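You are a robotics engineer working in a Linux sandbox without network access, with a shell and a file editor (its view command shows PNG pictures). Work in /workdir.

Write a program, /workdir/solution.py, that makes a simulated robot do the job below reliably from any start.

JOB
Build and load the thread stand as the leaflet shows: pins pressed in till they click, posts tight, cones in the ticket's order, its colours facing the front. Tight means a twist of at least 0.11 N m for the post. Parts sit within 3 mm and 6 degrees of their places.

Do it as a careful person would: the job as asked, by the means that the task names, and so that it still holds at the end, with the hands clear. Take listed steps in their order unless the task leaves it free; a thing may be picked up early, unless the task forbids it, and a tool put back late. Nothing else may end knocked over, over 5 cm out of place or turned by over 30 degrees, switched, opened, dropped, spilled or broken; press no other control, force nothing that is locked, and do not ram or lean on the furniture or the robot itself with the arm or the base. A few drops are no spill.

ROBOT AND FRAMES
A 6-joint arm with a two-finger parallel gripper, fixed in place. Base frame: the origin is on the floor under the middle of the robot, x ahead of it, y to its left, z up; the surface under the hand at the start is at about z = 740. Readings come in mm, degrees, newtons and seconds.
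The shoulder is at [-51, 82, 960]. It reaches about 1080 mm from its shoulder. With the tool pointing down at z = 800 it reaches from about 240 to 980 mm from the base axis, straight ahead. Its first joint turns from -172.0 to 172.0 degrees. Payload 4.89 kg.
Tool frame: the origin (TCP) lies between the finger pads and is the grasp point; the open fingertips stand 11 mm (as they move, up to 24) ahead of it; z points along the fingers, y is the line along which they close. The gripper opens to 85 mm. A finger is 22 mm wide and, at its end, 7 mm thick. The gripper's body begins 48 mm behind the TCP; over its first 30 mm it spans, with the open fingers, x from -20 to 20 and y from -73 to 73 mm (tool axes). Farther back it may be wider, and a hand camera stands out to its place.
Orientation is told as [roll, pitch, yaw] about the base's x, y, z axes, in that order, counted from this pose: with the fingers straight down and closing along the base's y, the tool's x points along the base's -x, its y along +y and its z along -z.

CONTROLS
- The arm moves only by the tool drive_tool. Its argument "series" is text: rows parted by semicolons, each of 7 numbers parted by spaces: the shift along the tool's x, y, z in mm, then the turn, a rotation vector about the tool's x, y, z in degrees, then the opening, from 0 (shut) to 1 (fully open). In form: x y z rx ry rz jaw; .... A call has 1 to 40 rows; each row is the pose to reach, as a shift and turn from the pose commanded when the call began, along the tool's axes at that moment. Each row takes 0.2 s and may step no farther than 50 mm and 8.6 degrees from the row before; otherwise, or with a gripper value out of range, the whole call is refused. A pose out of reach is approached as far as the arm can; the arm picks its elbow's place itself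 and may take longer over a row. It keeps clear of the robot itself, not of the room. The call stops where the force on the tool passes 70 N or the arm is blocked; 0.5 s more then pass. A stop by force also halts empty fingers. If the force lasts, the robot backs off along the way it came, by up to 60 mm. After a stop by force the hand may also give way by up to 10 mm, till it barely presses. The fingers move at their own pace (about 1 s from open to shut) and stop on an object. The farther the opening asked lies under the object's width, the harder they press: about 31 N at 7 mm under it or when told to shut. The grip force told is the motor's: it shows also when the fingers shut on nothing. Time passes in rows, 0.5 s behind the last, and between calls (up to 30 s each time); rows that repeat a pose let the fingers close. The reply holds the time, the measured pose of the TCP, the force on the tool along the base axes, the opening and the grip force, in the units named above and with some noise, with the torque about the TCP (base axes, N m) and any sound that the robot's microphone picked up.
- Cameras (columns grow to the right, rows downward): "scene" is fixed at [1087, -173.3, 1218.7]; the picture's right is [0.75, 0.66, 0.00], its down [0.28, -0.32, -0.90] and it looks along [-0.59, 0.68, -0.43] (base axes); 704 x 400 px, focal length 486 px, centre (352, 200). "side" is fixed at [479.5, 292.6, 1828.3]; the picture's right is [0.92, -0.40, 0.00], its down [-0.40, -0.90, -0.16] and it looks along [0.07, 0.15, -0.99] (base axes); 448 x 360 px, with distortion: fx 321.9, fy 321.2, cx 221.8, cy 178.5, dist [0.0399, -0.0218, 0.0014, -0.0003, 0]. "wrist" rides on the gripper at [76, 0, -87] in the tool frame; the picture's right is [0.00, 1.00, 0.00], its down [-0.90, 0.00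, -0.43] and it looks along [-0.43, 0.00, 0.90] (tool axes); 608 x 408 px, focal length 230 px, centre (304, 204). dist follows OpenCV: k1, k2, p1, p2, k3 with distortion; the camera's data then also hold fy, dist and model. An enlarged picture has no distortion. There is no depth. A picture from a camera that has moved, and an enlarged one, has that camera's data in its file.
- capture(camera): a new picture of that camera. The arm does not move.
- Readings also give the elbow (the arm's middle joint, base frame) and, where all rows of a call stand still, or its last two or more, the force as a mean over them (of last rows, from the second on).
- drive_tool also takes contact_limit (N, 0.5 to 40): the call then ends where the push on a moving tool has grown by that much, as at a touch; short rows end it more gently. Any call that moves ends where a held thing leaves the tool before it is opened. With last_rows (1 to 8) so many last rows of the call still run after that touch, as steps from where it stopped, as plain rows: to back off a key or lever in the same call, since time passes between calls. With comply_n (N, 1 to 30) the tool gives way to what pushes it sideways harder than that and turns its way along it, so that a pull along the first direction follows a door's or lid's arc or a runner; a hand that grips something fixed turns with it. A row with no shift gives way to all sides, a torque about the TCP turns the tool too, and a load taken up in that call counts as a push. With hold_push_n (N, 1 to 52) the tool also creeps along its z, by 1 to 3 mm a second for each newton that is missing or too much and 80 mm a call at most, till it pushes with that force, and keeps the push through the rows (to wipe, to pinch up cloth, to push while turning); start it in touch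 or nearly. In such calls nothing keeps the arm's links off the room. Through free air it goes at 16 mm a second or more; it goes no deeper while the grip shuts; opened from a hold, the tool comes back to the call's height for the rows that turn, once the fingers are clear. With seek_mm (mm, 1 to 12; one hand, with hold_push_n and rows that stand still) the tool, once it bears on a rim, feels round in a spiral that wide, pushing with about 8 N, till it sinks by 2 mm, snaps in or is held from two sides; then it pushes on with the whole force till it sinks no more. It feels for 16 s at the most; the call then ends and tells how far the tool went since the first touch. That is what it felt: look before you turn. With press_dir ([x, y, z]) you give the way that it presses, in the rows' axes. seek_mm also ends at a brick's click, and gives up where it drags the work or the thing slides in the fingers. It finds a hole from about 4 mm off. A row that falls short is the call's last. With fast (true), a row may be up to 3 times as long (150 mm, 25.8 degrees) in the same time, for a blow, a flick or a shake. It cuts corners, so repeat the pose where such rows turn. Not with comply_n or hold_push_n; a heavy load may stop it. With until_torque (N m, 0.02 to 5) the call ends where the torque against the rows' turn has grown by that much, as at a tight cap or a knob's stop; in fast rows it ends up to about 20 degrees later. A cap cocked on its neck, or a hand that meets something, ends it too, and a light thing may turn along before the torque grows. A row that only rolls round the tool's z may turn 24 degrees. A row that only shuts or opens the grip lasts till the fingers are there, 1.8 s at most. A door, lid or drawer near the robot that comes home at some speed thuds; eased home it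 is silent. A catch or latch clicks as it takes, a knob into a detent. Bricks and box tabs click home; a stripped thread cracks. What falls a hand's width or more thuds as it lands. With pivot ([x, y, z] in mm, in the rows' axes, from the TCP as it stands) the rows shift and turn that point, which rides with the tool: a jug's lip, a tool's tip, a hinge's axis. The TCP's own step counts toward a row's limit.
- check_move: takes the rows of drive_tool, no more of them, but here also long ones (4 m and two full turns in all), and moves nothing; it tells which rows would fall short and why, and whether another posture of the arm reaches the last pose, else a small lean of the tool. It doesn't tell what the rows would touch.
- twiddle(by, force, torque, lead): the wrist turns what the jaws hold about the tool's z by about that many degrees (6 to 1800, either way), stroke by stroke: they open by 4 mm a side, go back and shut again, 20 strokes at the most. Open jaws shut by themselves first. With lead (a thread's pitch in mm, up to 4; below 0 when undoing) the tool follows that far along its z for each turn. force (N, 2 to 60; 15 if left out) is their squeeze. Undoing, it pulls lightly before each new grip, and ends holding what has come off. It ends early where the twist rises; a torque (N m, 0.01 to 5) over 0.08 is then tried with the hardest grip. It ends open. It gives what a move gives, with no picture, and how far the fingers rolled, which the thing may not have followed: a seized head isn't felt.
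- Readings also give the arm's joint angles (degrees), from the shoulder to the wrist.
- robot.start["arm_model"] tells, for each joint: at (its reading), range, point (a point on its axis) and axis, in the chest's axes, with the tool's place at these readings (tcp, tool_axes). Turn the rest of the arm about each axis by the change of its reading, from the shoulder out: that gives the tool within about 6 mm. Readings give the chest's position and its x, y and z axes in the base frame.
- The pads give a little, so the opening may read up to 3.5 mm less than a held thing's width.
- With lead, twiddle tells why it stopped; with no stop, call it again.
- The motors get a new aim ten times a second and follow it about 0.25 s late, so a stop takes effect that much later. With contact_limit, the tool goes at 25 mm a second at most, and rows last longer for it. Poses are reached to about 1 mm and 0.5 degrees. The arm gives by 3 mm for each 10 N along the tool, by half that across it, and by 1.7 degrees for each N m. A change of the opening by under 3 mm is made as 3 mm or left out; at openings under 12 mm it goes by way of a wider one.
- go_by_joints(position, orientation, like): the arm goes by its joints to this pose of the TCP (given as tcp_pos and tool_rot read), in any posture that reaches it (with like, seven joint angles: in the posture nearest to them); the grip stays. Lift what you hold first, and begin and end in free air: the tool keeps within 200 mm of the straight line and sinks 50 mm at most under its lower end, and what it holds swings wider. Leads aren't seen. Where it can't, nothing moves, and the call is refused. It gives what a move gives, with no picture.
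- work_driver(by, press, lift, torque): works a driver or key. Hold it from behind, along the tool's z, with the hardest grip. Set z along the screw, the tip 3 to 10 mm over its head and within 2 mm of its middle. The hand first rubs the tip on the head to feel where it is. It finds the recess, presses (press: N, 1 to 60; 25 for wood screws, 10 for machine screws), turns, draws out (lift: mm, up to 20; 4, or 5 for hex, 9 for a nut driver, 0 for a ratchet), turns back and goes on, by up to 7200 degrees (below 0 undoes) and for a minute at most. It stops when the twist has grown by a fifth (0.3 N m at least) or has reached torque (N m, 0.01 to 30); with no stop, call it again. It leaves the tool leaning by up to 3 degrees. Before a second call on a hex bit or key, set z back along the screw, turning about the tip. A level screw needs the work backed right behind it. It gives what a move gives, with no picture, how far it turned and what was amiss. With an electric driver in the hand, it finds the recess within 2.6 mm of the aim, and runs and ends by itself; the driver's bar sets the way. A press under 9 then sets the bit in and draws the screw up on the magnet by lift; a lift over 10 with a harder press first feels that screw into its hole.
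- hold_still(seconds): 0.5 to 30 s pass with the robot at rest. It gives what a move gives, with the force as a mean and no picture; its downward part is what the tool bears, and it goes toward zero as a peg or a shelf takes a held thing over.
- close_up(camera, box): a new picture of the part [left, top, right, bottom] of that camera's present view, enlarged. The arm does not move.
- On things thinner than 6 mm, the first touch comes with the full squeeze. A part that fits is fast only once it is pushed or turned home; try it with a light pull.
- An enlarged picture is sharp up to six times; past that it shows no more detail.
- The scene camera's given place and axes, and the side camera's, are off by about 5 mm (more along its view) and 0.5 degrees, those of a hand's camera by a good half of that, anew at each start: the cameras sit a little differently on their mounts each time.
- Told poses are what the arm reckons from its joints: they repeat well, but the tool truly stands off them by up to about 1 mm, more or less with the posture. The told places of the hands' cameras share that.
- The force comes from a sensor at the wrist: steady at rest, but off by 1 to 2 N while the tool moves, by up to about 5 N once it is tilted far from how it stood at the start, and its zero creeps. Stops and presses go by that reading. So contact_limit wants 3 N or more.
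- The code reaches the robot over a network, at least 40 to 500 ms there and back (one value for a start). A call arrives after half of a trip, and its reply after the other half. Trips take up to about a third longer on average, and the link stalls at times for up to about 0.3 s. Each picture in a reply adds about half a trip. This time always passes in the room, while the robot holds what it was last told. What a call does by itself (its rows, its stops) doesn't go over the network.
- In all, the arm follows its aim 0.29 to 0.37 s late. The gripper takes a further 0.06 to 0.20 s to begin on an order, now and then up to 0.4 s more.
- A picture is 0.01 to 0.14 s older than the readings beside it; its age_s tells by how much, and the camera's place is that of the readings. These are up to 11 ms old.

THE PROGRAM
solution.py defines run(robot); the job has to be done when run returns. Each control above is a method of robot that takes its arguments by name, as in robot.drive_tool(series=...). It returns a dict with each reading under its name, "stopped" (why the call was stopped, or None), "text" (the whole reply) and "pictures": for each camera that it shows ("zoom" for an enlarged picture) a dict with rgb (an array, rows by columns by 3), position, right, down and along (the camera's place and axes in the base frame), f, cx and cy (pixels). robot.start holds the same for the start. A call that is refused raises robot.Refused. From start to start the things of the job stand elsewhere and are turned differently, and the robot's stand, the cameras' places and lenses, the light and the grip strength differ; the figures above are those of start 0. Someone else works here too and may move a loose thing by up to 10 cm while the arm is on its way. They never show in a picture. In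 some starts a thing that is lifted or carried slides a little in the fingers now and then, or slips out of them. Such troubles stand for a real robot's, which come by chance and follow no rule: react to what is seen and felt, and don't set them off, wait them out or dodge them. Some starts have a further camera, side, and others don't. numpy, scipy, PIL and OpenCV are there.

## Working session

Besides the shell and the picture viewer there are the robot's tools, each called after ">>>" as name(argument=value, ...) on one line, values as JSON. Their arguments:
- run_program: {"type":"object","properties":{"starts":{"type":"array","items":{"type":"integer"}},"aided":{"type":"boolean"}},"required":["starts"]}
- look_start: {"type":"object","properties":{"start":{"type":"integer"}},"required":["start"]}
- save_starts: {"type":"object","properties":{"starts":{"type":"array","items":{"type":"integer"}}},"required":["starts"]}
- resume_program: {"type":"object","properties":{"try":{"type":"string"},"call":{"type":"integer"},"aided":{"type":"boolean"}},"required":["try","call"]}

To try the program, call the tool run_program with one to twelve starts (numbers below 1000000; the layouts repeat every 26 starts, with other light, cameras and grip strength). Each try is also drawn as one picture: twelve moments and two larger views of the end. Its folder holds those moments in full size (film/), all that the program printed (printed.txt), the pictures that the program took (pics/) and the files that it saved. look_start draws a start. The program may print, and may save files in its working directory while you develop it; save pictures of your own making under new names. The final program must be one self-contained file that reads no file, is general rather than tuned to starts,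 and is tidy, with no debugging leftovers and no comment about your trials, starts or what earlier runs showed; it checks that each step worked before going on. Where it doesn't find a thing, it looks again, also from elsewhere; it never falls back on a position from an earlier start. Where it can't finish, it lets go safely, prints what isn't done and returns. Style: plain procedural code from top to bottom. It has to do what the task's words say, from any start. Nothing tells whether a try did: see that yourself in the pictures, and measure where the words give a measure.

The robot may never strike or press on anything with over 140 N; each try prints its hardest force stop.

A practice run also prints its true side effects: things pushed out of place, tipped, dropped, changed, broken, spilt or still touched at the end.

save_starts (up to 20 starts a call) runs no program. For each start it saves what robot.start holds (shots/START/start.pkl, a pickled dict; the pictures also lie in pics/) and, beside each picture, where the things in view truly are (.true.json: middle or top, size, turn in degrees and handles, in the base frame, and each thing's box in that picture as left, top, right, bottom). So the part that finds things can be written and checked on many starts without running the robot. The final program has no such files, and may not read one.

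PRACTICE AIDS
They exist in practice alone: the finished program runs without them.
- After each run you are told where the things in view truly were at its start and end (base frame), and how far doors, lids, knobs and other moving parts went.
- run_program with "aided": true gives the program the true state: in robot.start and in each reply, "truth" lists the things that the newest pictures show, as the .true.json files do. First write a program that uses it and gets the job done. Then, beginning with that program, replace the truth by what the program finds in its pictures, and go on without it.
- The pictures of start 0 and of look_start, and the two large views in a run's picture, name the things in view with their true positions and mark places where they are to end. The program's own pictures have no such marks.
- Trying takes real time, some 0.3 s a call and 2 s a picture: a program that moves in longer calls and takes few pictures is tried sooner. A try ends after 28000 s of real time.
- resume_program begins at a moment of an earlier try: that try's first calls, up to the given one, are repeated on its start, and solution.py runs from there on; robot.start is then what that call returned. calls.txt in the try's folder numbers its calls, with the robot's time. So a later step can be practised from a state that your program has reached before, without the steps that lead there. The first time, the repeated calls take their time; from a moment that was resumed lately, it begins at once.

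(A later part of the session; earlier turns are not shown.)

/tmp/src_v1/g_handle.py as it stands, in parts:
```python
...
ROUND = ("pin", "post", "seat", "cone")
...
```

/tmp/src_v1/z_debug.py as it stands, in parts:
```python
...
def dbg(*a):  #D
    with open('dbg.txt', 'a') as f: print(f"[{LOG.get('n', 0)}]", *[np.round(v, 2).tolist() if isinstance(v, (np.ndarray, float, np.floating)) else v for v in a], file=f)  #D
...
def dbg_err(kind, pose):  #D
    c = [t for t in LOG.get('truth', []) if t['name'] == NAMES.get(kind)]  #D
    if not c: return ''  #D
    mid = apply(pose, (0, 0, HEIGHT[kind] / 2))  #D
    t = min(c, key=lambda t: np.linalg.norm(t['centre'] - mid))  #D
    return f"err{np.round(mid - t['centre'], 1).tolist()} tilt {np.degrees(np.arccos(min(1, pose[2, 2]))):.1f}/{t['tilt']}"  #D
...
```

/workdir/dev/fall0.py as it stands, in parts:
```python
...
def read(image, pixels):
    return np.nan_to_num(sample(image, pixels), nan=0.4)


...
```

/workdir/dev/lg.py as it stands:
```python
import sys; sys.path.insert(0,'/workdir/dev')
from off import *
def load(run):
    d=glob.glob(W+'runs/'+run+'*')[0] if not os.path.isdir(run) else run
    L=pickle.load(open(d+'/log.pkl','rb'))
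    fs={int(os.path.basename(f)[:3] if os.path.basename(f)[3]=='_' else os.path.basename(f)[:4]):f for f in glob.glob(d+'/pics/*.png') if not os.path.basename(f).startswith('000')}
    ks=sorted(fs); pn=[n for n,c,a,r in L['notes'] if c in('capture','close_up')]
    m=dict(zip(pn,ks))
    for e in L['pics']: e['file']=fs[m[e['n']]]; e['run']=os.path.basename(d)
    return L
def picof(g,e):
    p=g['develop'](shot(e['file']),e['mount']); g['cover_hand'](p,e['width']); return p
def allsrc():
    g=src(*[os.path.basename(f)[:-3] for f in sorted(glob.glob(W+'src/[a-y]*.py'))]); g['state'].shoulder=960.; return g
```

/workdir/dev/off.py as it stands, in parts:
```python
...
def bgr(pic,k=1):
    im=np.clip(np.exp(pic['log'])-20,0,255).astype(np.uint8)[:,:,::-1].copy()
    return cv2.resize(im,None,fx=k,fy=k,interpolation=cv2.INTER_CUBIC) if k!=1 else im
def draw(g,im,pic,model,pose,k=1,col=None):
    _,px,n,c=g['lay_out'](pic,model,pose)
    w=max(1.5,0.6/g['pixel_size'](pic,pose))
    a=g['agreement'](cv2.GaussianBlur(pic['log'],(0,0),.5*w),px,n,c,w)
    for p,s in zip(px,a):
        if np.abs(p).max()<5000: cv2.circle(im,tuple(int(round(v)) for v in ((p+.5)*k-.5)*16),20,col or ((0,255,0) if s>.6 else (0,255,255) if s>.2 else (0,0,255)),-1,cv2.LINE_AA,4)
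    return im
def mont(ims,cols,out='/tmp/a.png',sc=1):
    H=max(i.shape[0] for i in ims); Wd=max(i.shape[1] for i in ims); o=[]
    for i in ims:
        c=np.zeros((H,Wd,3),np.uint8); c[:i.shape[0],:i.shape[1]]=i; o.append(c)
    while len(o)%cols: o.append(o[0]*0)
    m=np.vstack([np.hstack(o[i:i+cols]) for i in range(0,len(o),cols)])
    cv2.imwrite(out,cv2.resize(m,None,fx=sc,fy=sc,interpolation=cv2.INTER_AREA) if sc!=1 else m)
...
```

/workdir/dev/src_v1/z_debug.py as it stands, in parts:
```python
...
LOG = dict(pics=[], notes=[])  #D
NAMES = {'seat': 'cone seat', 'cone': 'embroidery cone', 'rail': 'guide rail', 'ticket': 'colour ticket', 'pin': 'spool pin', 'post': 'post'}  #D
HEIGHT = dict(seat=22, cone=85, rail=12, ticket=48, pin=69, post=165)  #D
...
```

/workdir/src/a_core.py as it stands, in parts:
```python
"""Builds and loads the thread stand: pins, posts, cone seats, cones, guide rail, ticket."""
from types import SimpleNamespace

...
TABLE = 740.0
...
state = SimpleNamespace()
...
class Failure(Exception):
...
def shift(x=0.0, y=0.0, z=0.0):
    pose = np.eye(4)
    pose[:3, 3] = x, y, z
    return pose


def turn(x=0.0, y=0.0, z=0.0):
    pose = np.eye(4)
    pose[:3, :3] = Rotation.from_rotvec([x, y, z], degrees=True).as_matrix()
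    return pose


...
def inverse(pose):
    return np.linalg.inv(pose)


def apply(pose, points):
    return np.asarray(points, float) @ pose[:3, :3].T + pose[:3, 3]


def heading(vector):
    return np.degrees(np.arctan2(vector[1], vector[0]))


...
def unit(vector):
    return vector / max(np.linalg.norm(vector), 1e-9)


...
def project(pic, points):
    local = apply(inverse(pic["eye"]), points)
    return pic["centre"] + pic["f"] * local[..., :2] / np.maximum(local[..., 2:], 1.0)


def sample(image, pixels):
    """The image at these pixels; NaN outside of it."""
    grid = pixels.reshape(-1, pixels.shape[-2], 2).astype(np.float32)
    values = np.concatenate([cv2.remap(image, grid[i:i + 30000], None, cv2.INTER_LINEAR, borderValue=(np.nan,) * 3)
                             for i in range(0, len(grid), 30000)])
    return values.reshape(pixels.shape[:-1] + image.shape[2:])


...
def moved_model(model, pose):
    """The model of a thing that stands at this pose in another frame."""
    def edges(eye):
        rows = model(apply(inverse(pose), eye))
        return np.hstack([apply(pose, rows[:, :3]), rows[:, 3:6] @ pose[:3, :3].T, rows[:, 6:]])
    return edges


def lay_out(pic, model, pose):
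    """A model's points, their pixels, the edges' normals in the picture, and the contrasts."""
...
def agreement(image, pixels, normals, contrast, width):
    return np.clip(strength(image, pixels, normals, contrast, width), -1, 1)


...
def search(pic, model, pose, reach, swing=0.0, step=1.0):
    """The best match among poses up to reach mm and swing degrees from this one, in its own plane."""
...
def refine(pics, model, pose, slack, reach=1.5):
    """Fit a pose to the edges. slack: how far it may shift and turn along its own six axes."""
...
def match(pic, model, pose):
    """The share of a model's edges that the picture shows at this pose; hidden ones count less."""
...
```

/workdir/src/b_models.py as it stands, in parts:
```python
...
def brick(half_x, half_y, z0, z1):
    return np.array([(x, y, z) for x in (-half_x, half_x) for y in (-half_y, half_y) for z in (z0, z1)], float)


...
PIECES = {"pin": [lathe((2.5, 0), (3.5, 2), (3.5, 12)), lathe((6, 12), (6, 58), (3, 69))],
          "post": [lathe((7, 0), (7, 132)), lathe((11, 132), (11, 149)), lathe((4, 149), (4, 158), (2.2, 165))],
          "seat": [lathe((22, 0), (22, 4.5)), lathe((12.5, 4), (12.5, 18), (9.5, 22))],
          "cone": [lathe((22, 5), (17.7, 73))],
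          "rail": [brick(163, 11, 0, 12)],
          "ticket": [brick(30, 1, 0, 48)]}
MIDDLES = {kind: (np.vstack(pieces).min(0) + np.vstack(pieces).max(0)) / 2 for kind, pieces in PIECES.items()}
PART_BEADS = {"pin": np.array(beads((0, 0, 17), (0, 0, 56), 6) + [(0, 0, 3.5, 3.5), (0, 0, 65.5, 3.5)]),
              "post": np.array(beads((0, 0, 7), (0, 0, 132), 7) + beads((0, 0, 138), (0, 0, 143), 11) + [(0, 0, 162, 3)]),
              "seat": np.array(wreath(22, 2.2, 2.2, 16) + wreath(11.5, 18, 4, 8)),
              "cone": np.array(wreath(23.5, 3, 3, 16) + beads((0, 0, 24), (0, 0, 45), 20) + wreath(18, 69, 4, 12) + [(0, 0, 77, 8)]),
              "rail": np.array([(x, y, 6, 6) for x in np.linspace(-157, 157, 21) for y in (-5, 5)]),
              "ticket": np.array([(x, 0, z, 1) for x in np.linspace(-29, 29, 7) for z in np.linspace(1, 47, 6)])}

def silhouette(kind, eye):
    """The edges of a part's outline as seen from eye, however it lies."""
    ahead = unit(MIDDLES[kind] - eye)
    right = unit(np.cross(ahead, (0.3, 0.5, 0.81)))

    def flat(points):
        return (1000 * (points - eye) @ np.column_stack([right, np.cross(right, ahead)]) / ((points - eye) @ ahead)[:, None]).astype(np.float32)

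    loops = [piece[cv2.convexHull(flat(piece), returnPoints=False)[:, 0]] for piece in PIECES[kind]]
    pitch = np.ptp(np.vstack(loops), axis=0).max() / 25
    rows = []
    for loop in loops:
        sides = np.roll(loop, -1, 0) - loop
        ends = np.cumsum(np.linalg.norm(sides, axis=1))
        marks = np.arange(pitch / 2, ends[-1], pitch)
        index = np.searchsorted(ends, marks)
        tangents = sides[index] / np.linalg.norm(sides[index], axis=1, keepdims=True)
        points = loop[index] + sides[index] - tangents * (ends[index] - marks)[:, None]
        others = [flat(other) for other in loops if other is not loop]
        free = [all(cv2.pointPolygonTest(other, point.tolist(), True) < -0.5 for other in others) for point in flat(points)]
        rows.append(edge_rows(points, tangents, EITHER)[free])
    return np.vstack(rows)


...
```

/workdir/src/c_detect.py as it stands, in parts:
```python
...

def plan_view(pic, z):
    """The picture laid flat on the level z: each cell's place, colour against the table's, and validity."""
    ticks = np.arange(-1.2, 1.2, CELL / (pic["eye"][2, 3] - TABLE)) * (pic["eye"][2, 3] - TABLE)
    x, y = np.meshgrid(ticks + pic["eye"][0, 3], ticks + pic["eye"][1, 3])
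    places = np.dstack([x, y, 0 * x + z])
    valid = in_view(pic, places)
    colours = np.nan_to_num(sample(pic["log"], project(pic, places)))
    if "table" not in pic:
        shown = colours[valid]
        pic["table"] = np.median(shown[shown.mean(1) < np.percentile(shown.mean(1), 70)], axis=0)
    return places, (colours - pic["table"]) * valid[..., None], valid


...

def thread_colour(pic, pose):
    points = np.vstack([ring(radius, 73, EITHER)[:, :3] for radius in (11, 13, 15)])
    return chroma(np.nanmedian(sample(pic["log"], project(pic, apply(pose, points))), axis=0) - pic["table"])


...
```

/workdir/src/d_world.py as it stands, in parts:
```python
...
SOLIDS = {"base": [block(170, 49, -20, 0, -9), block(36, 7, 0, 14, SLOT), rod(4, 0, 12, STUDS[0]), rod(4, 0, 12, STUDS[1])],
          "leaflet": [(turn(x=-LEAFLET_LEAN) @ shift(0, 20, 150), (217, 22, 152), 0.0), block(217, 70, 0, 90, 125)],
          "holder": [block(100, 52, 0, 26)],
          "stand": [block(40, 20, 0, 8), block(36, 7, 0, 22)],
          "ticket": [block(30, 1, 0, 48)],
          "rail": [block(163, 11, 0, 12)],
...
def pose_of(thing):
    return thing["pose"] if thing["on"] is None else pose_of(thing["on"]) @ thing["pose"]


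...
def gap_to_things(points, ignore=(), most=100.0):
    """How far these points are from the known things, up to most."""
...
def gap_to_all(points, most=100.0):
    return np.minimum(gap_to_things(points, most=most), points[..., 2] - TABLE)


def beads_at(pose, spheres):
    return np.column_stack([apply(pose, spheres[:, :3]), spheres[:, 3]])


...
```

```bash
cd /workdir && mv src/g_handle.py /tmp/g_handle_old.py && mv src/h_steps.py /tmp/h_steps_old.py && cat > src/g_lost.py <<'E'
# ---------------------------------------------------------------- finding a part that has fallen

UNSURE = 0.4
UPRIGHT_EDGES = {"pin": pin_edges, "post": post_edges, "seat": seat_edges, "cone": cone_edges, "rail": rail_edges,
                 "ticket": racked_ticket_edges}


def ramp(value, low, high):
    return np.clip((value - low) / (high - low), 0, 1)


def scale_of(pic):
    """Pixels to the millimetre, near the table."""
    return 0.9 * pic["f"] / (pic["eye"][2, 3] - TABLE)


def likeness(pic, part):
    """How much each pixel looks like this part, from 0 to 1."""
    tint = cv2.GaussianBlur(pic["log"], (0, 0), 1.2) - state.table
    light, red, blue = tint.mean(-1), tint[..., 0] - tint[..., 1], tint[..., 2] - tint[..., 1]
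    if part["kind"] == "pin":
        return ramp(blue, 0.02, 0.05) * ramp(blue, 0.16, 0.12) * ramp(np.abs(red), 0.12, 0.08) * ramp(light, 0.42, 0.3) * ramp(light, -0.9, -0.7)
    if part["kind"] == "post":
        wide, narrow = (cv2.getStructuringElement(cv2.MORPH_ELLIPSE, (2 * int(mm * scale_of(pic)) + 1,) * 2) for mm in (6.5, 4))
        return cv2.dilate(ramp(cv2.morphologyEx(light, cv2.MORPH_TOPHAT, wide), 0.2, 0.4), narrow)
    if part["kind"] == "seat":
        return ramp(light, -0.3, -0.5) * ramp(np.ptp(tint, axis=-1), 0.25, 0.15)
    if part["kind"] == "rail":
        return ramp(blue, 0.15, 0.3) * ramp(red, 0.02, 0.08)
    if part["kind"] == "cone":
        own = part["colour"][[0, 2]] - part["colour"][1]
        share = (red * own[0] + blue * own[1]) / (own @ own)
        return ramp(share, 0.3, 0.6) * ramp(np.hypot(red - share * own[0], blue - share * own[1]) / np.linalg.norm(own), 0.5, 0.3)
    return ramp(np.abs(tint).max(-1), 0.1, 0.2)


def add_matte(pic, part):
    """Notes where the picture may show the part; behind the hand and the known things that is unsure."""
    known = np.zeros_like(pic["clear"])
    for thing in state.things:
        for place, half, _ in SOLIDS[thing["kind"]][thing["kind"] in ("base", "holder"):]:
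            corners = project(pic, apply(pose_of(thing) @ place, brick(half[0], half[1], -half[2], half[2])))
            cv2.fillConvexPoly(known, cv2.convexHull(np.clip(corners, -9999, 9999).astype(np.int32)), 1)
    matte = likeness(pic, part).astype(np.float32)
    pic["matte"] = np.where(pic["clear"] < 0.5, UNSURE, np.where(known > 0.5, np.minimum(matte, UNSURE), matte))


def read_matte(pic, pixels, blur):
    return np.nan_to_num(sample(cv2.GaussianBlur(pic["matte"], (0, 0), blur * scale_of(pic)), pixels), nan=UNSURE)


def scatter(poses, mm, degrees, count):
    """Random poses round these; the first stays as it is."""
    poses = poses[np.arange(count) % len(poses)].copy()
    size = state.dice.random((count, 1)) ** 0.5
    size[0] = 0
    poses[:, :3, :3] = Rotation.from_rotvec(size * state.dice.normal(0, degrees, (count, 3)), degrees=True).as_matrix() @ poses[:, :3, :3]
    poses[:, :3, 3] += size * state.dice.normal(0, mm, (count, 3))
    return poses


def placed(poses, points):
    return points @ poses[:, :3, :3].transpose(0, 2, 1) + poses[:, None, :3, 3]


def body_points(kind):
    """Points spread through a part, about its middle."""
    lengths = [np.ptp(piece, axis=0).max() for piece in PIECES[kind]]
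    points = []
    for piece, length in zip(PIECES[kind], lengths):
        count = 4 + int(36 * length / sum(lengths))
        a, b = piece[state.dice.integers(len(piece), size=(2, count))]
        points.append(0.9 * (a + (b - a) * state.dice.random((count, 1))) + 0.1 * piece.mean(0))
    return np.vstack(points) - MIDDLES[kind]


def rough_poses(pics, kind, around, reach):
    """Poses of the part's middle that cover most of its mattes."""
    ticks = np.arange(-reach, reach, 4.0)
    places = np.stack(np.meshgrid(around[0] + ticks, around[1] + ticks, TABLE + np.arange(4, 195 if kind == "rail" else 130, 4.0)), -1)
    scores = np.prod([read_matte(pic, project(pic, places), 2) + 0.1 for pic in pics], axis=0)
    places = places.reshape(-1, 3)[np.argsort(-scores.ravel())[:8000]]
    places = places[gap_to_all(places) > 1]
    body = body_points(kind)
    found = []
    while len(places) > 3 and len(found) < 6:
        near = np.linalg.norm(places - places[0], axis=1) < 15 + 0.5 * np.ptp(body, axis=0).max()
        poses, places = np.array([shift(*place) for place in places[near][:600]]), places[~near]
        for mm, degrees, count in ((3, 180, 12000), (8, 15, 4000), (5, 10, 3000), (3, 6, 2000), (2, 3, 2000)):
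            poses = scatter(poses, mm, degrees, count)
            points = placed(poses, body)
            scores = -1e9 * (points[..., 2].min(1) < TABLE - 6)
            for pic in pics:
                pixels = project(pic, points)
                spread = pixels - pixels.mean(1, keepdims=True)
                area = np.sqrt(np.abs(np.linalg.det(spread.transpose(0, 2, 1) @ spread))) / scale_of(pic) ** 2
                scores += area * (read_matte(pic, pixels, 1.5).mean(1) - 0.45)
            poses = poses[np.argsort(-scores)[:count // 100]]
        found.append((scores.max(), poses[0]))
    return [pose for _, pose in sorted(found, key=lambda option: -option[0])[:3]]


def settle(pics, kind, pose):
    """Brings a pose of the part's middle to where its outline fits best and it rests on something. Gives (score, pose of its foot)."""
    to_foot = shift(*-MIDDLES[kind])
    model, spheres = moved_model(lambda eye: silhouette(kind, eye), to_foot), beads_at(to_foot, PART_BEADS[kind])
    for mm in (6, 5, 4, 3, 2, 2, 1.5, 1, 1, 0.7, 0.5):
        poses = scatter(pose[None], mm, 60 * mm / np.abs(spheres[:, :3]).max(), 300)
        width, scores = np.clip(mm, 1.0, 3.0), 0
        for pic in pics:
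            points, _, normals, contrast = lay_out(pic, model, pose)
            pixels, step = project(pic, placed(poses, points)), normals * scale_of(pic)
            inside, outside = read_matte(pic, np.array([pixels + (width + 1) * step, pixels - (width + 1) * step]), width / 2)
            image = cv2.GaussianBlur(pic["log"], (0, 0), max(0.8, width / 4 * scale_of(pic)))
            scores += (inside - outside + 0.5 * agreement(image, pixels, step, contrast, width / 2)).mean(1) / len(pics)
        tipped = poses[:, 2, 2] < 0.98
        room = (gap_to_all(placed(poses, spheres[:, :3]), 30.0) - spheres[:, 3]).min(1)
        best = np.argmax(scores - tipped * (0.03 * np.clip(-room, 0, 10) + 0.006 * (poses[:, 2, 3] - pose[2, 3])))
        pose = poses[best]
    return scores[best] - tipped[best] * (0.03 + 0.02 * min(abs(room[best]), 15)), pose @ to_foot


def stand_upright(pics, kind, pose):
    """Fits the edges of the part standing upright about here. Gives (score, pose)."""
    pose = shift(*apply(pose, MIDDLES[kind]) - MIDDLES[kind]) @ turn(z=heading(pose[:2, 0]))
    pose = refine(pics, UPRIGHT_EDGES[kind], pose, (5, 5, 5, 0, 0, 0 if kind in ROUND else 2), 3.0)
    return np.mean([match(pic, UPRIGHT_EDGES[kind], pose) for pic in pics]), pose


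def standing_posts(pics, around, reach):
    """An upright post shows no gleam along its length, so it is sought by its edges."""
    found = []
    ticks = np.arange(-(reach // 80), reach // 80 + 1) * 80
    for pic, x, y in itertools.product(pics[::2], ticks, ticks):
        pose, score = search(pic, post_edges, shift(around[0] + x, around[1] + y, TABLE + 12), 42, 0, 2.0)
        eye, head = pic["eye"][:3, 3], apply(pose, (0, 0, 149))
        for z in (TABLE + 2, TABLE + 23) if score > 0.3 else ():
            found.append(stand_upright(pics, "post", shift(*(eye + (head - eye) * (z + 149 - eye[2]) / (head[2] - eye[2]))[:2], z)))
    return [(score + 0.05, pose) for score, pose in found if gap_to_things(apply(pose, [(0, 0, 100)]))[0] > 5]


def best_pose(pics, part, around, reach):
    """(score, pose) of what looks most like the part within reach of this point."""
    kind = part["kind"]
    for pic in pics:
        add_matte(pic, part)
    found = [settle(pics, kind, pose @ flip) for pose in rough_poses(pics, kind, around, reach) for flip in (turn(), turn(x=180))]
    found += standing_posts(pics, around, reach) if kind == "post" else []
    dbg("found", kind, *[f"{s:.2f}{dbg_err(kind, p)}" for s, p in sorted(found, key=lambda f: -f[0])[:3]])  #D
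    return max(found, key=lambda option: option[0], default=(0, None))
E
sed -i 's/^from types import SimpleNamespace/import itertools\nfrom types import SimpleNamespace/' src/a_core.py
cat > /tmp/f1.py <<'E'
import sys,time; sys.path.insert(0,'/workdir/dev')
from lg import *
g=allsrc(); st=g['state']; st.dice=np.random.default_rng(0)
g['dbg']=lambda *a:0; g['dbg_err']=lambda *a:''
N={'seat': 'cone seat', 'cone': 'embroidery cone', 'rail': 'guide rail', 'ticket': 'colour ticket', 'pin': 'spool pin', 'post': 'post'}
H=dict(seat=22, cone=85, rail=12, ticket=48, pin=69, post=165)
kind=sys.argv[1]; ims=[]
for s in eval(sys.argv[2]) if len(sys.argv)>2 else range(26,34):
    L=load(f'016_start{s}')
    p0=picof(g,L['pics'][2]); g['plan_view'](p0,740); st.table=p0['table']
    es=[e for e in L['pics'] if e.get('tag')=='zoom' and e['kind']==kind]
    for i in range(0,len(es),3):
        e=es[i]; pics=[picof(g,x) for x in es[i:i+3]]
        st.things=[dict(kind=k,on=None,pose=P) for k,P,o in e['things']]
        part=dict(kind=kind)
        if kind=='cone':
            prev=[x for x in L['pics'] if x['n']<e['n'] and x.get('tag')=='locate'][-1]; pp=picof(g,prev); pp['table']=st.table
            part['colour']=g['thread_colour'](pp,prev['est'])
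        t0=time.time(); sc,P=g['best_pose'](pics,part,e['where'],170); dt=time.time()-t0
        tr=[t for x in es[i:i+3] for t in x['truth'] if t['name']==N[kind]]
        out=f"{s}:{e['n']} {dt:.1f}s"
        res=[(sc,P)]
        if P is not None and kind!='ticket' and abs(P[2,2])>.95: res.append(g['stand_upright'](pics,kind,P))
        for sc,Q in res:
          if Q is not None and tr:
            mid=g['apply'](Q,(0,0,H[kind]/2)); t=min(tr,key=lambda t:np.linalg.norm(mid-t['centre']))
            out+=f" | {sc:.2f} z{Q[2,3]:.1f} e{np.round(mid-t['centre']).astype(int).tolist()} t{np.degrees(np.arccos(Q[2,2])):.0f}/{t['tilt']}"
        print(out,flush=True)
        im=np.clip(pics[0]['matte'][...,None]*110+bgr(pics[0])*.55,0,255).astype(np.uint8)
        if P is not None: draw(g,im,pics[0],lambda eye:g['silhouette'](kind,eye),P)
        cv2.putText(im,out[:7],(3,24),0,.8,(0,0,255),2); ims.append(im)
mont(ims,6 if len(ims)>16 else 4,out=f'/tmp/{kind}.png',sc=.45 if len(ims)>16 else .6)
E
export OMP_NUM_THREADS=1; (python3 /tmp/f1.py seat > /tmp/o1.txt 2>&1 &) ; python3 /tmp/f1.py rail; python3 /tmp/f1.py ticket; sleep 20; cat /tmp/o1.txt
```

```text
26:318 2.0s | 1.27 z751.5 e[0, 0, 0] t148/0
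27:336 1.7s | 0.32 z820.8 e[-4, -122, 30] t155/41
28:333 2.3s | 0.44 z786.0 e[-8, -81, 12] t43/180
29:330 1.8s | 1.16 z755.7 e[1, -1, 1] t5/17 | 0.28 z755.7 e[1, 0, 1] tnan/17
30:335 2.3s | 0.07 z903.0 e[89, -114, 151] t100/90
31:331 1.7s | 0.99 z742.9 e[0, 0, 2] t26/0
32:336 2.1s | 0.11 z902.4 e[102, -111, 155] t104/0
33:340 1.9s | 0.76 z767.0 e[-46, 50, 15] t163/0 | 0.08 z748.7 e[-44, 50, 9] t0/0
26:343 2.2s | 0.42 z778.7 e[7, 109, 52] t55/90
27:360 2.4s | 0.30 z763.6 e[126, -37, 3] t71/8
28:357 2.5s | 0.01 z787.4 e[-2, 143, 35] t90/106
29:353 2.5s | 0.46 z763.8 e[76, 75, 15] t15/2
30:359 2.3s | 0.39 z762.0 e[91, -21, 15] t81/65
32:360 2.3s | 0.46 z767.5 e[5, -99, 13] t114/98
33:364 2.6s | 0.61 z798.6 e[84, 40, 7] t137/22
/tmp/f1.py:27: RuntimeWarning: invalid value encountered in arccos
  out+=f" | {sc:.2f} z{Q[2,3]:.1f} e{np.round(mid-t['centre']).astype(int).tolist()} t{np.degrees(np.arccos(Q[2,2])):.0f}/{t['tilt']}"
26:190 2.3s | 1.50 z759.6 e[-1, 0, 0] t3/0 | 0.95 z760.1 e[0, -1, 0] tnan/0
26:214 2.2s | 1.14 z770.2 e[-1, 0, -1] t30/31
26:237 2.1s | 1.27 z740.2 e[-1, -1, 0] t3/0 | 0.99 z740.1 e[0, -1, 0] t0/0
27:193 2.3s | 1.37 z783.3 e[3, 7, -16] t156/22
27:217 2.2s | 1.38 z740.5 e[0, 1, 0] t3/0 | 1.00 z740.3 e[0, 1, 0] t0/0
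27:240 2.2s | 1.47 z739.5 e[0, 1, 0] t2/0 | 1.00 z740.2 e[0, 1, 0] t0/0
28:191 2.3s | 1.49 z759.7 e[0, 0, 0] t1/0 | 0.93 z760.1 e[0, 0, 0] t0/0
28:214 2.3s | 1.27 z740.1 e[0, 0, 0] t3/0 | 1.00 z740.2 e[1, 0, 0] t0/0
28:238 2.3s | 1.47 z759.0 e[0, 0, -1] t3/0 | 0.90 z760.4 e[0, 0, 0] t0/0
29:188 2.2s | 1.24 z740.4 e[1, 0, 0] t5/0 | 1.00 z740.2 e[1, 0, 0] t0/0
29:212 2.3s | 1.04 z758.1 e[2, -1, 18] t4/180 | 0.70 z757.6 e[1, -1, 18] t0/180
29:235 2.3s | 1.42 z739.7 e[1, -1, 0] t4/0 | 1.00 z740.2 e[1, 0, 0] t0/0
30:193 2.2s | 0.73 z742.4 e[-2, -3, 2] t8/0 | 1.00 z740.3 e[-1, 0, 0] t0/0
30:217 2.2s | 0.55 z742.5 e[-3, 0, 2] t5/0 | 0.91 z740.1 e[-1, 0, 0] t0/0
30:240 2.6s | 1.04 z742.7 e[0, -2, 3] t9/0 | 1.00 z740.5 e[0, 0, 0] t0/0
31:189 2.7s | 1.30 z740.0 e[0, -1, 0] t6/0 | 0.99 z739.5 e[0, 0, -1] t0/0
31:213 2.9s | 1.36 z760.1 e[1, 1, 0] t3/0 | 0.94 z759.7 e[1, 0, 0] t0/0
31:236 2.7s | 1.22 z740.3 e[0, -1, 0] t5/0 | 0.98 z740.3 e[0, -1, 0] t0/0
32:194 2.8s | 1.50 z759.5 e[0, 1, -1] t1/0 | 0.96 z760.2 e[0, 0, 0] t0/0
32:243 2.4s | 1.17 z759.4 e[0, 0, -1] t1/0 | 0.81 z760.7 e[0, 0, 1] tnan/0
33:189 2.7s | 1.26 z739.1 e[1, 1, -1] t3/0 | 1.00 z739.5 e[1, 1, 0] t0/0/tmp/f1.py:27: RuntimeWarning: invalid value encountered in arccos
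  out+=f" | {sc:.2f} z{Q[2,3]:.1f} e{np.round(mid-t['centre']).astype(int).tolist()} t{np.degrees(np.arccos(Q[2,2])):.0f}/{t['tilt']}"
```

View /tmp/rail.png

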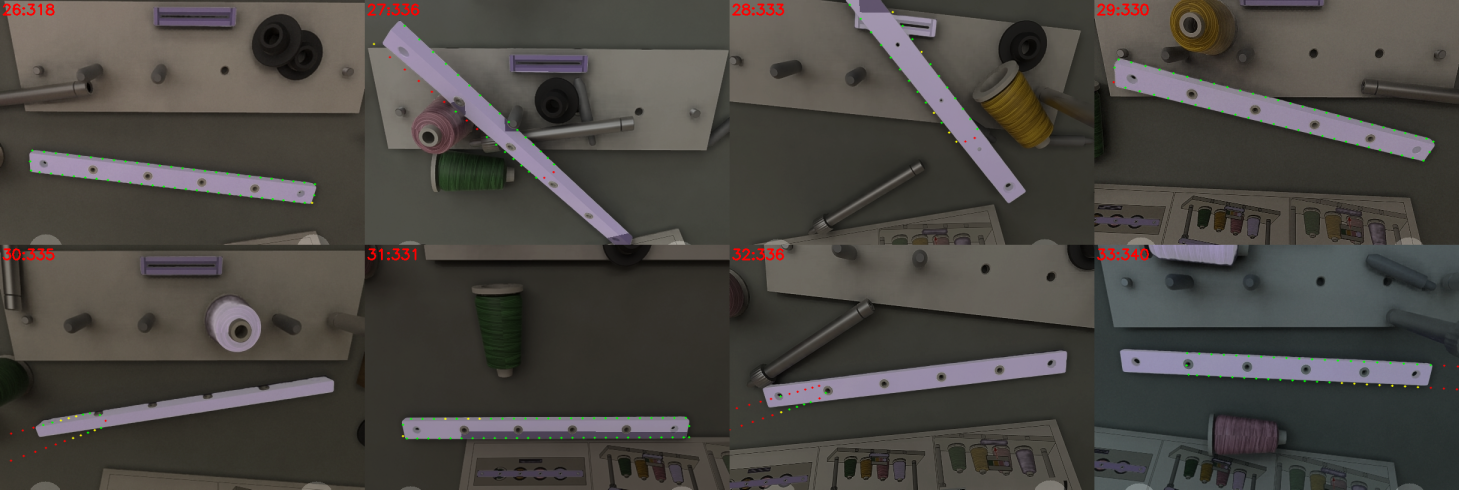

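View /tmp/seat.png

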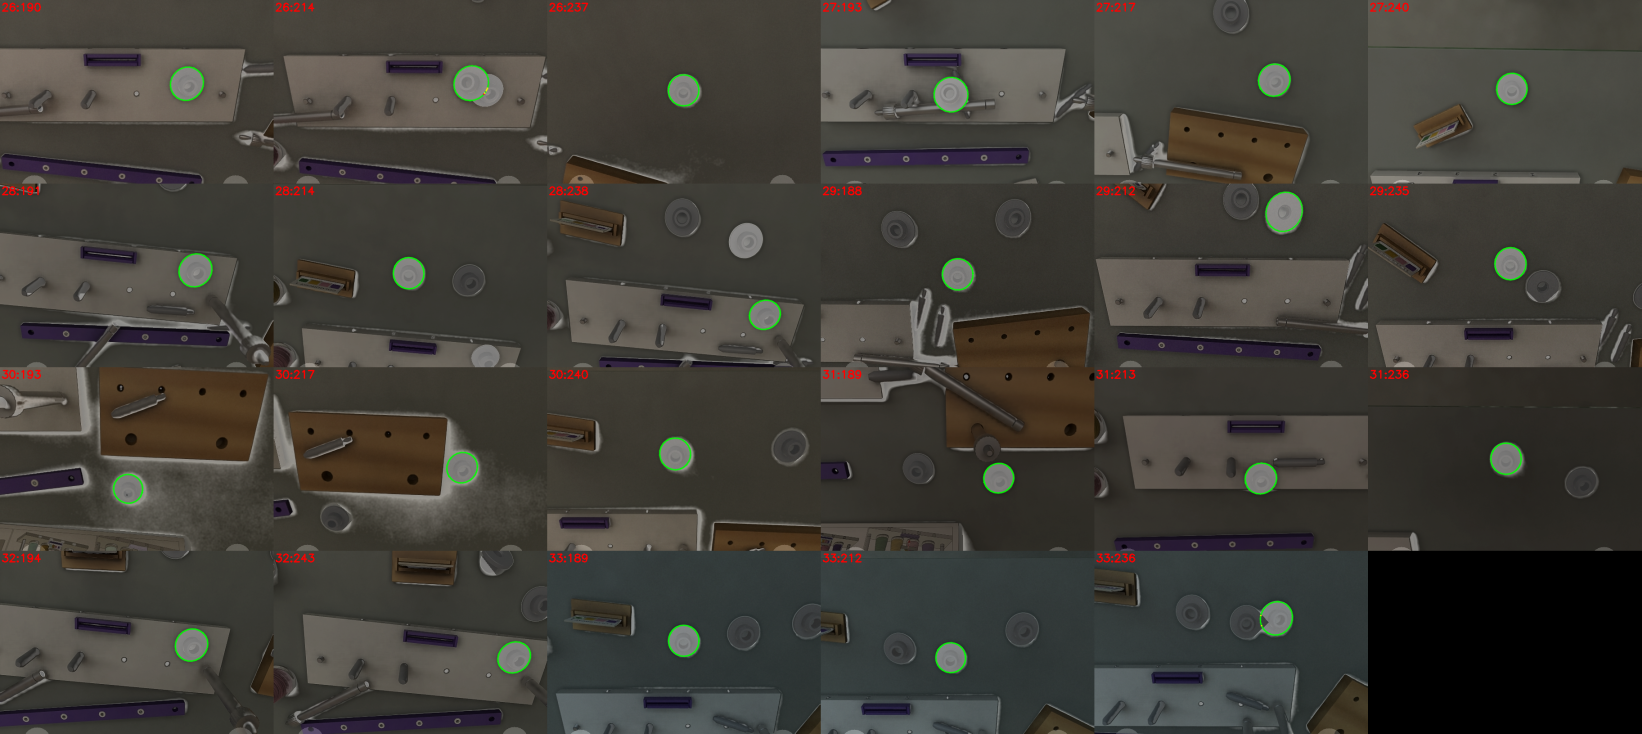

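```bash
cd /workdir && python3 - <<'E'
import re
p='src/g_lost.py'; s=open(p).read()
s=s.replace('''def scatter(poses, mm, degrees, count):
    """Random poses round these; the first stays as it is."""
    poses = poses[np.arange(count) % len(poses)].copy()
    size = state.dice.random((count, 1)) ** 0.5
    size[0] = 0
    poses[:, :3, :3] = Rotation.from_rotvec(size * state.dice.normal(0, degrees, (count, 3)), degrees=True).as_matrix() @ poses[:, :3, :3]
''','''def scatter(poses, kind, mm, count):
    """Random poses that move a part by about mm from these; the first stays as it is."""
    poses = poses[np.arange(count) % len(poses)].copy()
    size = state.dice.random((count, 1)) ** 0.5
    size[0] = 0
    half = np.ptp(np.vstack(PIECES[kind]), axis=0) / 2
    angles = mm / np.array([half[1:].max(), half[::2].max(), np.inf if kind in ROUND else half[:2].max()])
    poses[:, :3, :3] = poses[:, :3, :3] @ Rotation.from_rotvec(size * state.dice.normal(0, angles, (count, 3))).as_matrix()
''')
s=s.replace('''def body_points(kind):''','''def chords(places, kind, count):
    """Random poses amid these places, with the part's length along the line between two of them."""
    a, b = places[state.dice.integers(len(places), size=(2, count))] + state.dice.normal(0, 2, (2, count, 3))
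    across = np.cross(b - a, state.dice.normal(0, 1, (count, 3)))
    axes = np.stack([b - a, across, np.cross(b - a, across)], -1)
    poses = np.tile(np.eye(4), (count, 1, 1))
    poses[:, :3, :3] = np.roll(axes / np.linalg.norm(axes, axis=1, keepdims=True), -(kind in ROUND), -1)
    poses[:, :3, 3] = (a + b) / 2
    return poses


def body_points(kind):''')
s=s.replace('''        poses, places = np.array([shift(*place) for place in places[near][:600]]), places[~near]
        for mm, degrees, count in ((3, 180, 12000), (8, 15, 4000), (5, 10, 3000), (3, 6, 2000), (2, 3, 2000)):
            poses = scatter(poses, mm, degrees, count)
''','''        poses, places = chords(places[near][:2500 if kind == "rail" else 600], kind, 10000), places[~near]
        for mm, count in ((1, 10000), (8, 4000), (5, 3000), (3, 2000), (2, 2000)):
            poses = scatter(poses, kind, mm, count)
''')
s=s.replace("scatter(pose[None], mm, 60 * mm / np.abs(spheres[:, :3]).max(), 300)","scatter(pose[None], kind, mm, 300)")
s=s.replace('''        tipped = poses[:, 2, 2] < 0.98
        room = (gap_to_all(placed(poses, spheres[:, :3]), 30.0) - spheres[:, 3]).min(1)
        best = np.argmax(scores - tipped * (0.03 * np.clip(-room, 0, 10) + 0.006 * (poses[:, 2, 3] - pose[2, 3])))
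        pose = poses[best]
    return scores[best] - tipped[best] * (0.03 + 0.02 * min(abs(room[best]), 15)), pose @ to_foot
''','''        tipped = (poses[:, 2, 2] < 0.98) | (kind not in ROUND)
        room = (gap_to_all(placed(poses, spheres[:, :3]), 30.0) - spheres[:, 3]).min(1)
        best = np.argmax(scores - tipped * (0.03 * np.clip(-room, 0, 10) + 0.006 * (poses[:, 2, 3] - pose[2, 3])))
        pose = poses[best]
    score = scores[best] - 0.03 * tipped[best] - 0.02 * min(max(room[best], -room[best] * tipped[best]), 15)
    pose = pose @ to_foot
    if kind == "rail":
        score += sum(0.2 * (match(pic, eyelet_edges, pose) - 0.35) for pic in pics if unit(apply(inverse(pose), pic["eye"][:3, 3]))[2] > 0.5)
    return score, pose
''')
s=s.replace('''    found = [settle(pics, kind, pose @ flip) for pose in rough_poses(pics, kind, around, reach) for flip in (turn(), turn(x=180))]''',
'''    found = [settle(pics, kind, pose @ turn(x=flip)) for pose in rough_poses(pics, kind, around, reach)
             for flip in range(0, 360, 90 if kind == "rail" else 180)]''')
open(p,'w').write(s)
E
sed -i 's/np.degrees(np.arccos(Q\[2,2\]))/g["tilt_of"](Q)/' /tmp/f1.py
export OMP_NUM_THREADS=1; (python3 /tmp/f1.py seat > /tmp/o1.txt 2>&1; python3 /tmp/f1.py pin >> /tmp/o1.txt 2>&1) & python3 /tmp/f1.py rail; python3 /tmp/f1.py post;python3 /tmp/f1.py cone; wait; cat /tmp/o1.txt
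```

```text
26:318 3.8s | 0.25 z870.5 e[-113, 93, 121] t130/0
27:336 3.8s | 0.63 z818.0 e[-5, -122, 28] t155/41
28:333 4.9s | 0.30 z804.2 e[-12, -83, 20] t163/180 | 0.04 z787.2 e[-11, -84, 15] t0/180
29:330 3.8s | 1.73 z755.6 e[1, 0, 0] t16/17 | 0.32 z755.3 e[1, 1, 0] t0/17
30:335 4.4s | 0.16 z898.5 e[-143, 81, 148] t87/90
31:331 3.5s | 1.52 z740.6 e[0, 0, 1] t1/0 | 0.86 z739.4 e[1, 0, -1] t0/0
32:336 4.1s | 0.29 z887.8 e[73, -88, 139] t115/0
33:340 4.0s | 0.62 z780.4 e[-50, 54, 31] t122/0
26:143 4.9s | 0.64 z786.6 e[0, -1, 0] t104/104
26:166 4.7s | 0.71 z773.1 e[0, -1, 0] t90/90
27:146 4.7s | 0.60 z781.8 e[0, 1, 0] t94/94
27:169 4.7s | 0.64 z773.5 e[0, 1, 0] t90/90
28:143 4.8s | 0.46 z758.7 e[29, -2, 7] t87/95
28:167 5.1s | 0.87 z766.7 e[0, 1, 1] t0/0 | 0.82 z766.6 e[0, 1, 1] t0/0
29:142 5.2s | 0.45 z762.3 e[143, -130, 77] t0/89 | 0.37 z762.5 e[143, -130, 77] t0/89
29:165 4.9s | 0.70 z744.6 e[1, 0, 1] t0/0 | 0.66 z744.7 e[1, 0, 1] t0/0
30:144 4.8s | 0.70 z779.5 e[-1, -1, 2] t101/100
30:169 4.9s | 0.89 z765.8 e[-1, 0, 0] t0/0 | 0.83 z766.4 e[-1, 0, 1] t0/0
31:142 4.7s | 0.40 z764.2 e[-5, -62, 21] t0/0 | 0.34 z764.3 e[-5, -62, 21] t0/0
31:165 4.3s | 0.63 z773.0 e[0, -1, 0] t90/90
32:145 4.7s | 0.77 z761.0 e[0, 0, 1] t0/0 | 0.73 z761.0 e[0, 0, 1] t0/0
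32:170 4.5s | 0.83 z766.5 e[-1, 0, 1] t0/0 | 0.78 z766.6 e[-1, 0, 1] t0/0
33:142 4.5s | 0.46 z741.6 e[13, -15, -18] t0/0 | 0.41 z741.7 e[13, -15, -18] t0/0
33:166 4.4s | 0.85 z765.8 e[0, 1, 0] t0/0 | 0.80 z766.3 e[0, 1, 1] t0/0
26:260 2.5s | 1.24 z742.2 e[0, 0, 2] t1/0 | 0.98 z740.3 e[0, 0, 0] t0/0
26:294 2.7s | 1.17 z741.9 e[0, 0, 1] t1/0 | 0.95 z740.2 e[0, 0, 0] t0/0
27:264 2.9s | 1.04 z766.9 e[-1, 2, 2] t11/14 | 0.29 z765.7 e[0, 0, 1] t0/14
27:288 2.5s | 1.13 z740.7 e[0, 0, 0] t2/0 | 0.94 z740.1 e[0, 0, 0] t0/0
27:312 2.8s | 1.19 z762.5 e[-1, 1, 2] t0/0 | 0.92 z760.1 e[-1, 0, 0] t0/0
28:262 2.7s | 0.96 z785.1 e[1, 1, 0] t97/95
28:286 2.7s | 1.05 z741.3 e[0, 1, 1] t0/0 | 0.95 z740.7 e[0, 1, 0] t0/0
28:309 2.5s | 1.13 z741.3 e[0, 0, 1] t0/0 | 0.97 z740.3 e[0, 0, 0] t0/0
29:259 2.9s | 0.99 z760.8 e[1, -1, 0] t2/0 | 0.94 z760.1 e[1, 0, 0] t0/0
29:283 3.0s | 0.73 z765.0 e[1, 0, 0] t96/95
29:306 2.7s | 1.19 z742.0 e[1, -1, 2] t0/0 | 0.98 z740.1 e[1, -1, 0] t0/0
30:264 2.9s | 1.07 z760.9 e[-1, 1, 0] t2/0 | 0.97 z760.3 e[-1, 0, 0] t0/0
30:288 2.7s | 1.09 z742.4 e[0, 0, 2] t2/0 | 0.96 z740.4 e[0, 0, 0] t0/0
30:311 2.6s | 1.23 z742.3 e[0, 0, 2] t2/0 | 0.91 z740.1 e[0, 0, 0] t0/0
31:260 2.7s | 0.89 z763.3 e[3, 4, 0] t85/85
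31:284 2.8s | 0.69 z762.0 e[-2, -2, 2] t84/87
31:308 2.8s | 0.98 z760.9 e[0, 0, 0] t1/0 | 0.98 z759.9 e[0, -1, -1] t0/0
32:267 2.2s | 0.82 z763.4 e[-4, -2, 2] t93/95
32:290 2.1s | 1.26 z741.7 e[0, 0, 1] t1/0 | 0.98 z740.0 e[-1, 0, 0] t0/0
32:313 2.1s | 1.07 z741.9 e[0, -1, 1] t0/0 | 0.98 z740.6 e[0, -1, 0] t0/0
33:260 2.5s | 1.09 z783.4 e[0, 1, 0] t94/95
33:284 2.6s | 0.88 z787.0 e[0, 2, 1] t105/101
33:308 2.8s | 1.16 z740.5 e[1, 0, 0] t2/0 | 0.96 z740.2 e[0, 1, 0] t0/0
26:190 2.9s | 1.50 z759.6 e[0, 0, 0] t3/0 | 0.97 z760.1 e[0, -1, 0] t0/0
26:214 2.9s | 1.13 z769.9 e[-1, 0, -1] t29/31
26:237 2.7s | 1.27 z740.4 e[-1, -2, 0] t4/0 | 0.99 z740.2 e[0, -1, 0] t0/0
27:193 3.0s | 1.37 z783.3 e[3, 7, -16] t155/22
27:217 2.8s | 1.38 z740.4 e[0, 1, 0] t4/0 | 1.00 z740.3 e[0, 1, 0] t0/0
27:240 2.9s | 1.47 z739.8 e[0, 1, 0] t1/0 | 1.00 z740.2 e[0, 1, 0] t0/0
28:191 3.0s | 1.49 z760.0 e[0, 0, 0] t1/0 | 0.93 z760.1 e[0, 0, 0] t0/0
28:214 2.9s | 1.27 z740.2 e[0, 0, 0] t3/0 | 1.00 z740.2 e[1, 0, 0] t0/0
28:238 3.0s | 1.37 z740.5 e[0, 0, 0] t2/0 | 0.98 z740.5 e[0, 0, 1] t0/0
29:188 2.7s | 1.24 z740.3 e[1, 0, 0] t5/0 | 1.00 z740.2 e[1, 0, 0] t0/0
29:212 2.9s | 1.02 z762.7 e[2, 0, 1] t174/180 | 0.43 z738.0 e[2, 0, -2] t0/180
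29:235 2.7s | 1.42 z739.7 e[1, 0, 0] t3/0 | 1.00 z740.3 e[1, 0, 0] t0/0
30:193 2.7s | 0.73 z742.6 e[-1, -3, 2] t10/0 | 1.00 z740.3 e[-1, 0, 0] t0/0
30:217 2.7s | 0.57 z743.1 e[-3, 2, 3] t11/0 | 0.91 z740.0 e[-1, 0, 0] t0/0
30:240 2.9s | 1.03 z741.5 e[-1, -1, 1] t4/0 | 1.00 z740.4 e[0, 0, 0] t0/0
31:189 2.8s | 1.30 z739.9 e[0, -1, 0] t7/0 | 0.99 z739.5 e[0, 0, 0] t0/0
31:213 2.9s | 1.36 z760.3 e[1, 1, 0] t3/0 | 0.95 z759.7 e[1, 0, 0] t0/0
31:236 2.6s | 1.22 z740.2 e[-1, -1, 0] t4/0 | 0.98 z740.3 e[0, -1, 0] t0/0
32:194 2.9s | 1.50 z759.6 e[0, 1, 0] t2/0 | 0.96 z760.2 e[0, 0, 0] t0/0
32:243 2.9s | 1.17 z759.2 e[0, 1, -1] t2/0 | 0.82 z760.7 e[0, 0, 1] t0/0
33:189 3.1s | 1.26 z739.4 e[0, 1, -1] t3/0 | 1.00 z739.4 e[1, 1, -1] t0/0
33:212 3.0s | 1.32 z740.3 e[0, 1, 0] t6/0 | 1.00 z740.2 e[1, 1, 0] t0/0
33:236 3.0s | 1.10 z742.7 e[1, 1, 0] t5/7 | 0.75 z743.3 e[1, 0, 0] t0/7
26:95 2.6s | 0.78 z754.3 e[0, 0, 1] t2/0 | 0.95 z754.5 e[0, -1, 1] t0/0
26:119 2.5s | 1.00 z743.4 e[-1, -2, 3] t81/90
27:98 2.4s | 1.05 z766.3 e[0, 0, 0] t90/90
27:122 2.4s | 0.78 z767.1 e[0, 0, 0] t91/90
28:96 2.6s | 1.15 z766.0 e[1, 0, 0] t90/90
28:119 2.4s | 1.12 z766.5 e[0, 0, 0] t90/90
29:94 2.4s | 0.84 z745.2 e[2, 0, -1] t90/90
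29:118 2.4s | 0.84 z744.8 e[1, -1, -1] t90/90
30:96 2.3s | 1.03 z771.8 e[0, 0, 0] t89/90
30:120 2.4s | 0.99 z760.2 e[0, 0, 2] t1/1 | 0.93 z759.3 e[0, 0, 1] t0/1
31:95 2.5s | 1.00 z742.0 e[-1, -1, 0] t64/65
31:118 2.4s | 1.12 z766.3 e[1, -1, 0] t90/90
32:97 2.3s | 0.84 z772.4 e[0, -1, 0] t90/90
32:121 2.4s | 0.76 z770.2 e[0, 0, 1] t86/90
33:95 2.4s | 1.09 z766.0 e[0, 1, 0] t90/90
33:118 2.3s | 0.93 z744.6 e[0, 1, 1] t85/90
```

```bash
cd /workdir && python3 - <<'E'
p='src/g_lost.py'; s=open(p).read()
s=s.replace('''                area = np.sqrt(np.abs(np.linalg.det(spread.transpose(0, 2, 1) @ spread))) / scale_of(pic) ** 2
''','''                scale = pic["f"] / np.linalg.norm(poses[:, :3, 3] - pic["eye"][:3, 3], axis=1)
                area = np.sqrt(np.abs(np.linalg.det(spread.transpose(0, 2, 1) @ spread))) / scale ** 2
''')
open(p,'w').write(s)
E
export OMP_NUM_THREADS=1; python3 /tmp/f1.py post > /tmp/o1.txt 2>&1 & python3 /tmp/f1.py rail; wait; cat /tmp/o1.txt
```

```text
26:318 4.0s | 1.76 z740.1 e[0, 0, 0] t0/0 | 0.77 z739.7 e[0, -1, 0] t0/0
27:336 3.9s | 1.10 z790.1 e[-1, -1, 0] t152/41
28:333 4.7s | 0.44 z795.7 e[-9, -84, 12] t166/180 | 0.20 z771.7 e[-7, -84, 0] t0/180
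29:330 4.0s | 1.18 z769.5 e[12, -20, 3] t165/17 | 0.15 z759.0 e[12, -21, 4] t0/17
30:335 4.5s | 0.08 z905.8 e[89, -115, 154] t101/90
31:331 3.6s | 1.41 z742.8 e[0, 0, 3] t1/0 | 0.86 z739.4 e[1, 0, -1] t0/0
32:336 4.1s | 1.74 z740.1 e[-1, 0, 0] t1/0 | 0.63 z740.1 e[-1, 0, 0] t0/0
33:340 3.8s | 1.28 z752.1 e[0, 1, 0] t179/0 | 0.56 z740.1 e[0, 0, 0] t0/0
26:143 5.0s | 0.65 z788.9 e[1, -2, 1] t105/104
26:166 4.6s | 0.71 z773.2 e[0, -2, 0] t90/90
27:146 4.9s | 0.60 z781.4 e[0, 1, -1] t94/94
27:169 4.6s | 0.64 z773.4 e[0, 1, 0] t90/90
28:143 4.8s | 0.51 z758.9 e[19, 0, 6] t88/95
28:167 4.7s | 0.87 z766.7 e[0, 1, 1] t0/0 | 0.82 z766.6 e[0, 1, 1] t0/0
29:142 5.0s | 0.45 z762.3 e[143, -130, 77] t0/89 | 0.37 z762.5 e[143, -130, 77] t0/89
29:165 4.4s | 0.70 z744.6 e[1, 0, 1] t0/0 | 0.66 z744.7 e[1, 0, 1] t0/0
30:144 4.5s | 0.71 z779.0 e[0, -1, 2] t101/100
30:169 4.7s | 0.89 z765.8 e[-1, 0, 0] t0/0 | 0.83 z766.4 e[-1, 0, 1] t0/0
31:142 4.7s | 0.40 z764.2 e[-5, -62, 21] t0/0 | 0.34 z764.3 e[-5, -62, 21] t0/0
31:165 4.6s | 0.63 z773.0 e[0, -1, 0] t90/90
32:145 4.8s | 0.77 z761.0 e[0, 0, 1] t0/0 | 0.73 z761.0 e[0, 0, 1] t0/0
32:170 4.7s | 0.83 z766.5 e[-1, 0, 1] t0/0 | 0.78 z766.6 e[-1, 0, 1] t0/0
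33:142 4.3s | 0.46 z741.6 e[13, -15, -18] t0/0 | 0.41 z741.7 e[13, -15, -18] t0/0
33:166 4.5s | 0.85 z765.8 e[0, 1, 0] t0/0 | 0.80 z766.3 e[0, 1, 1] t0/0
```

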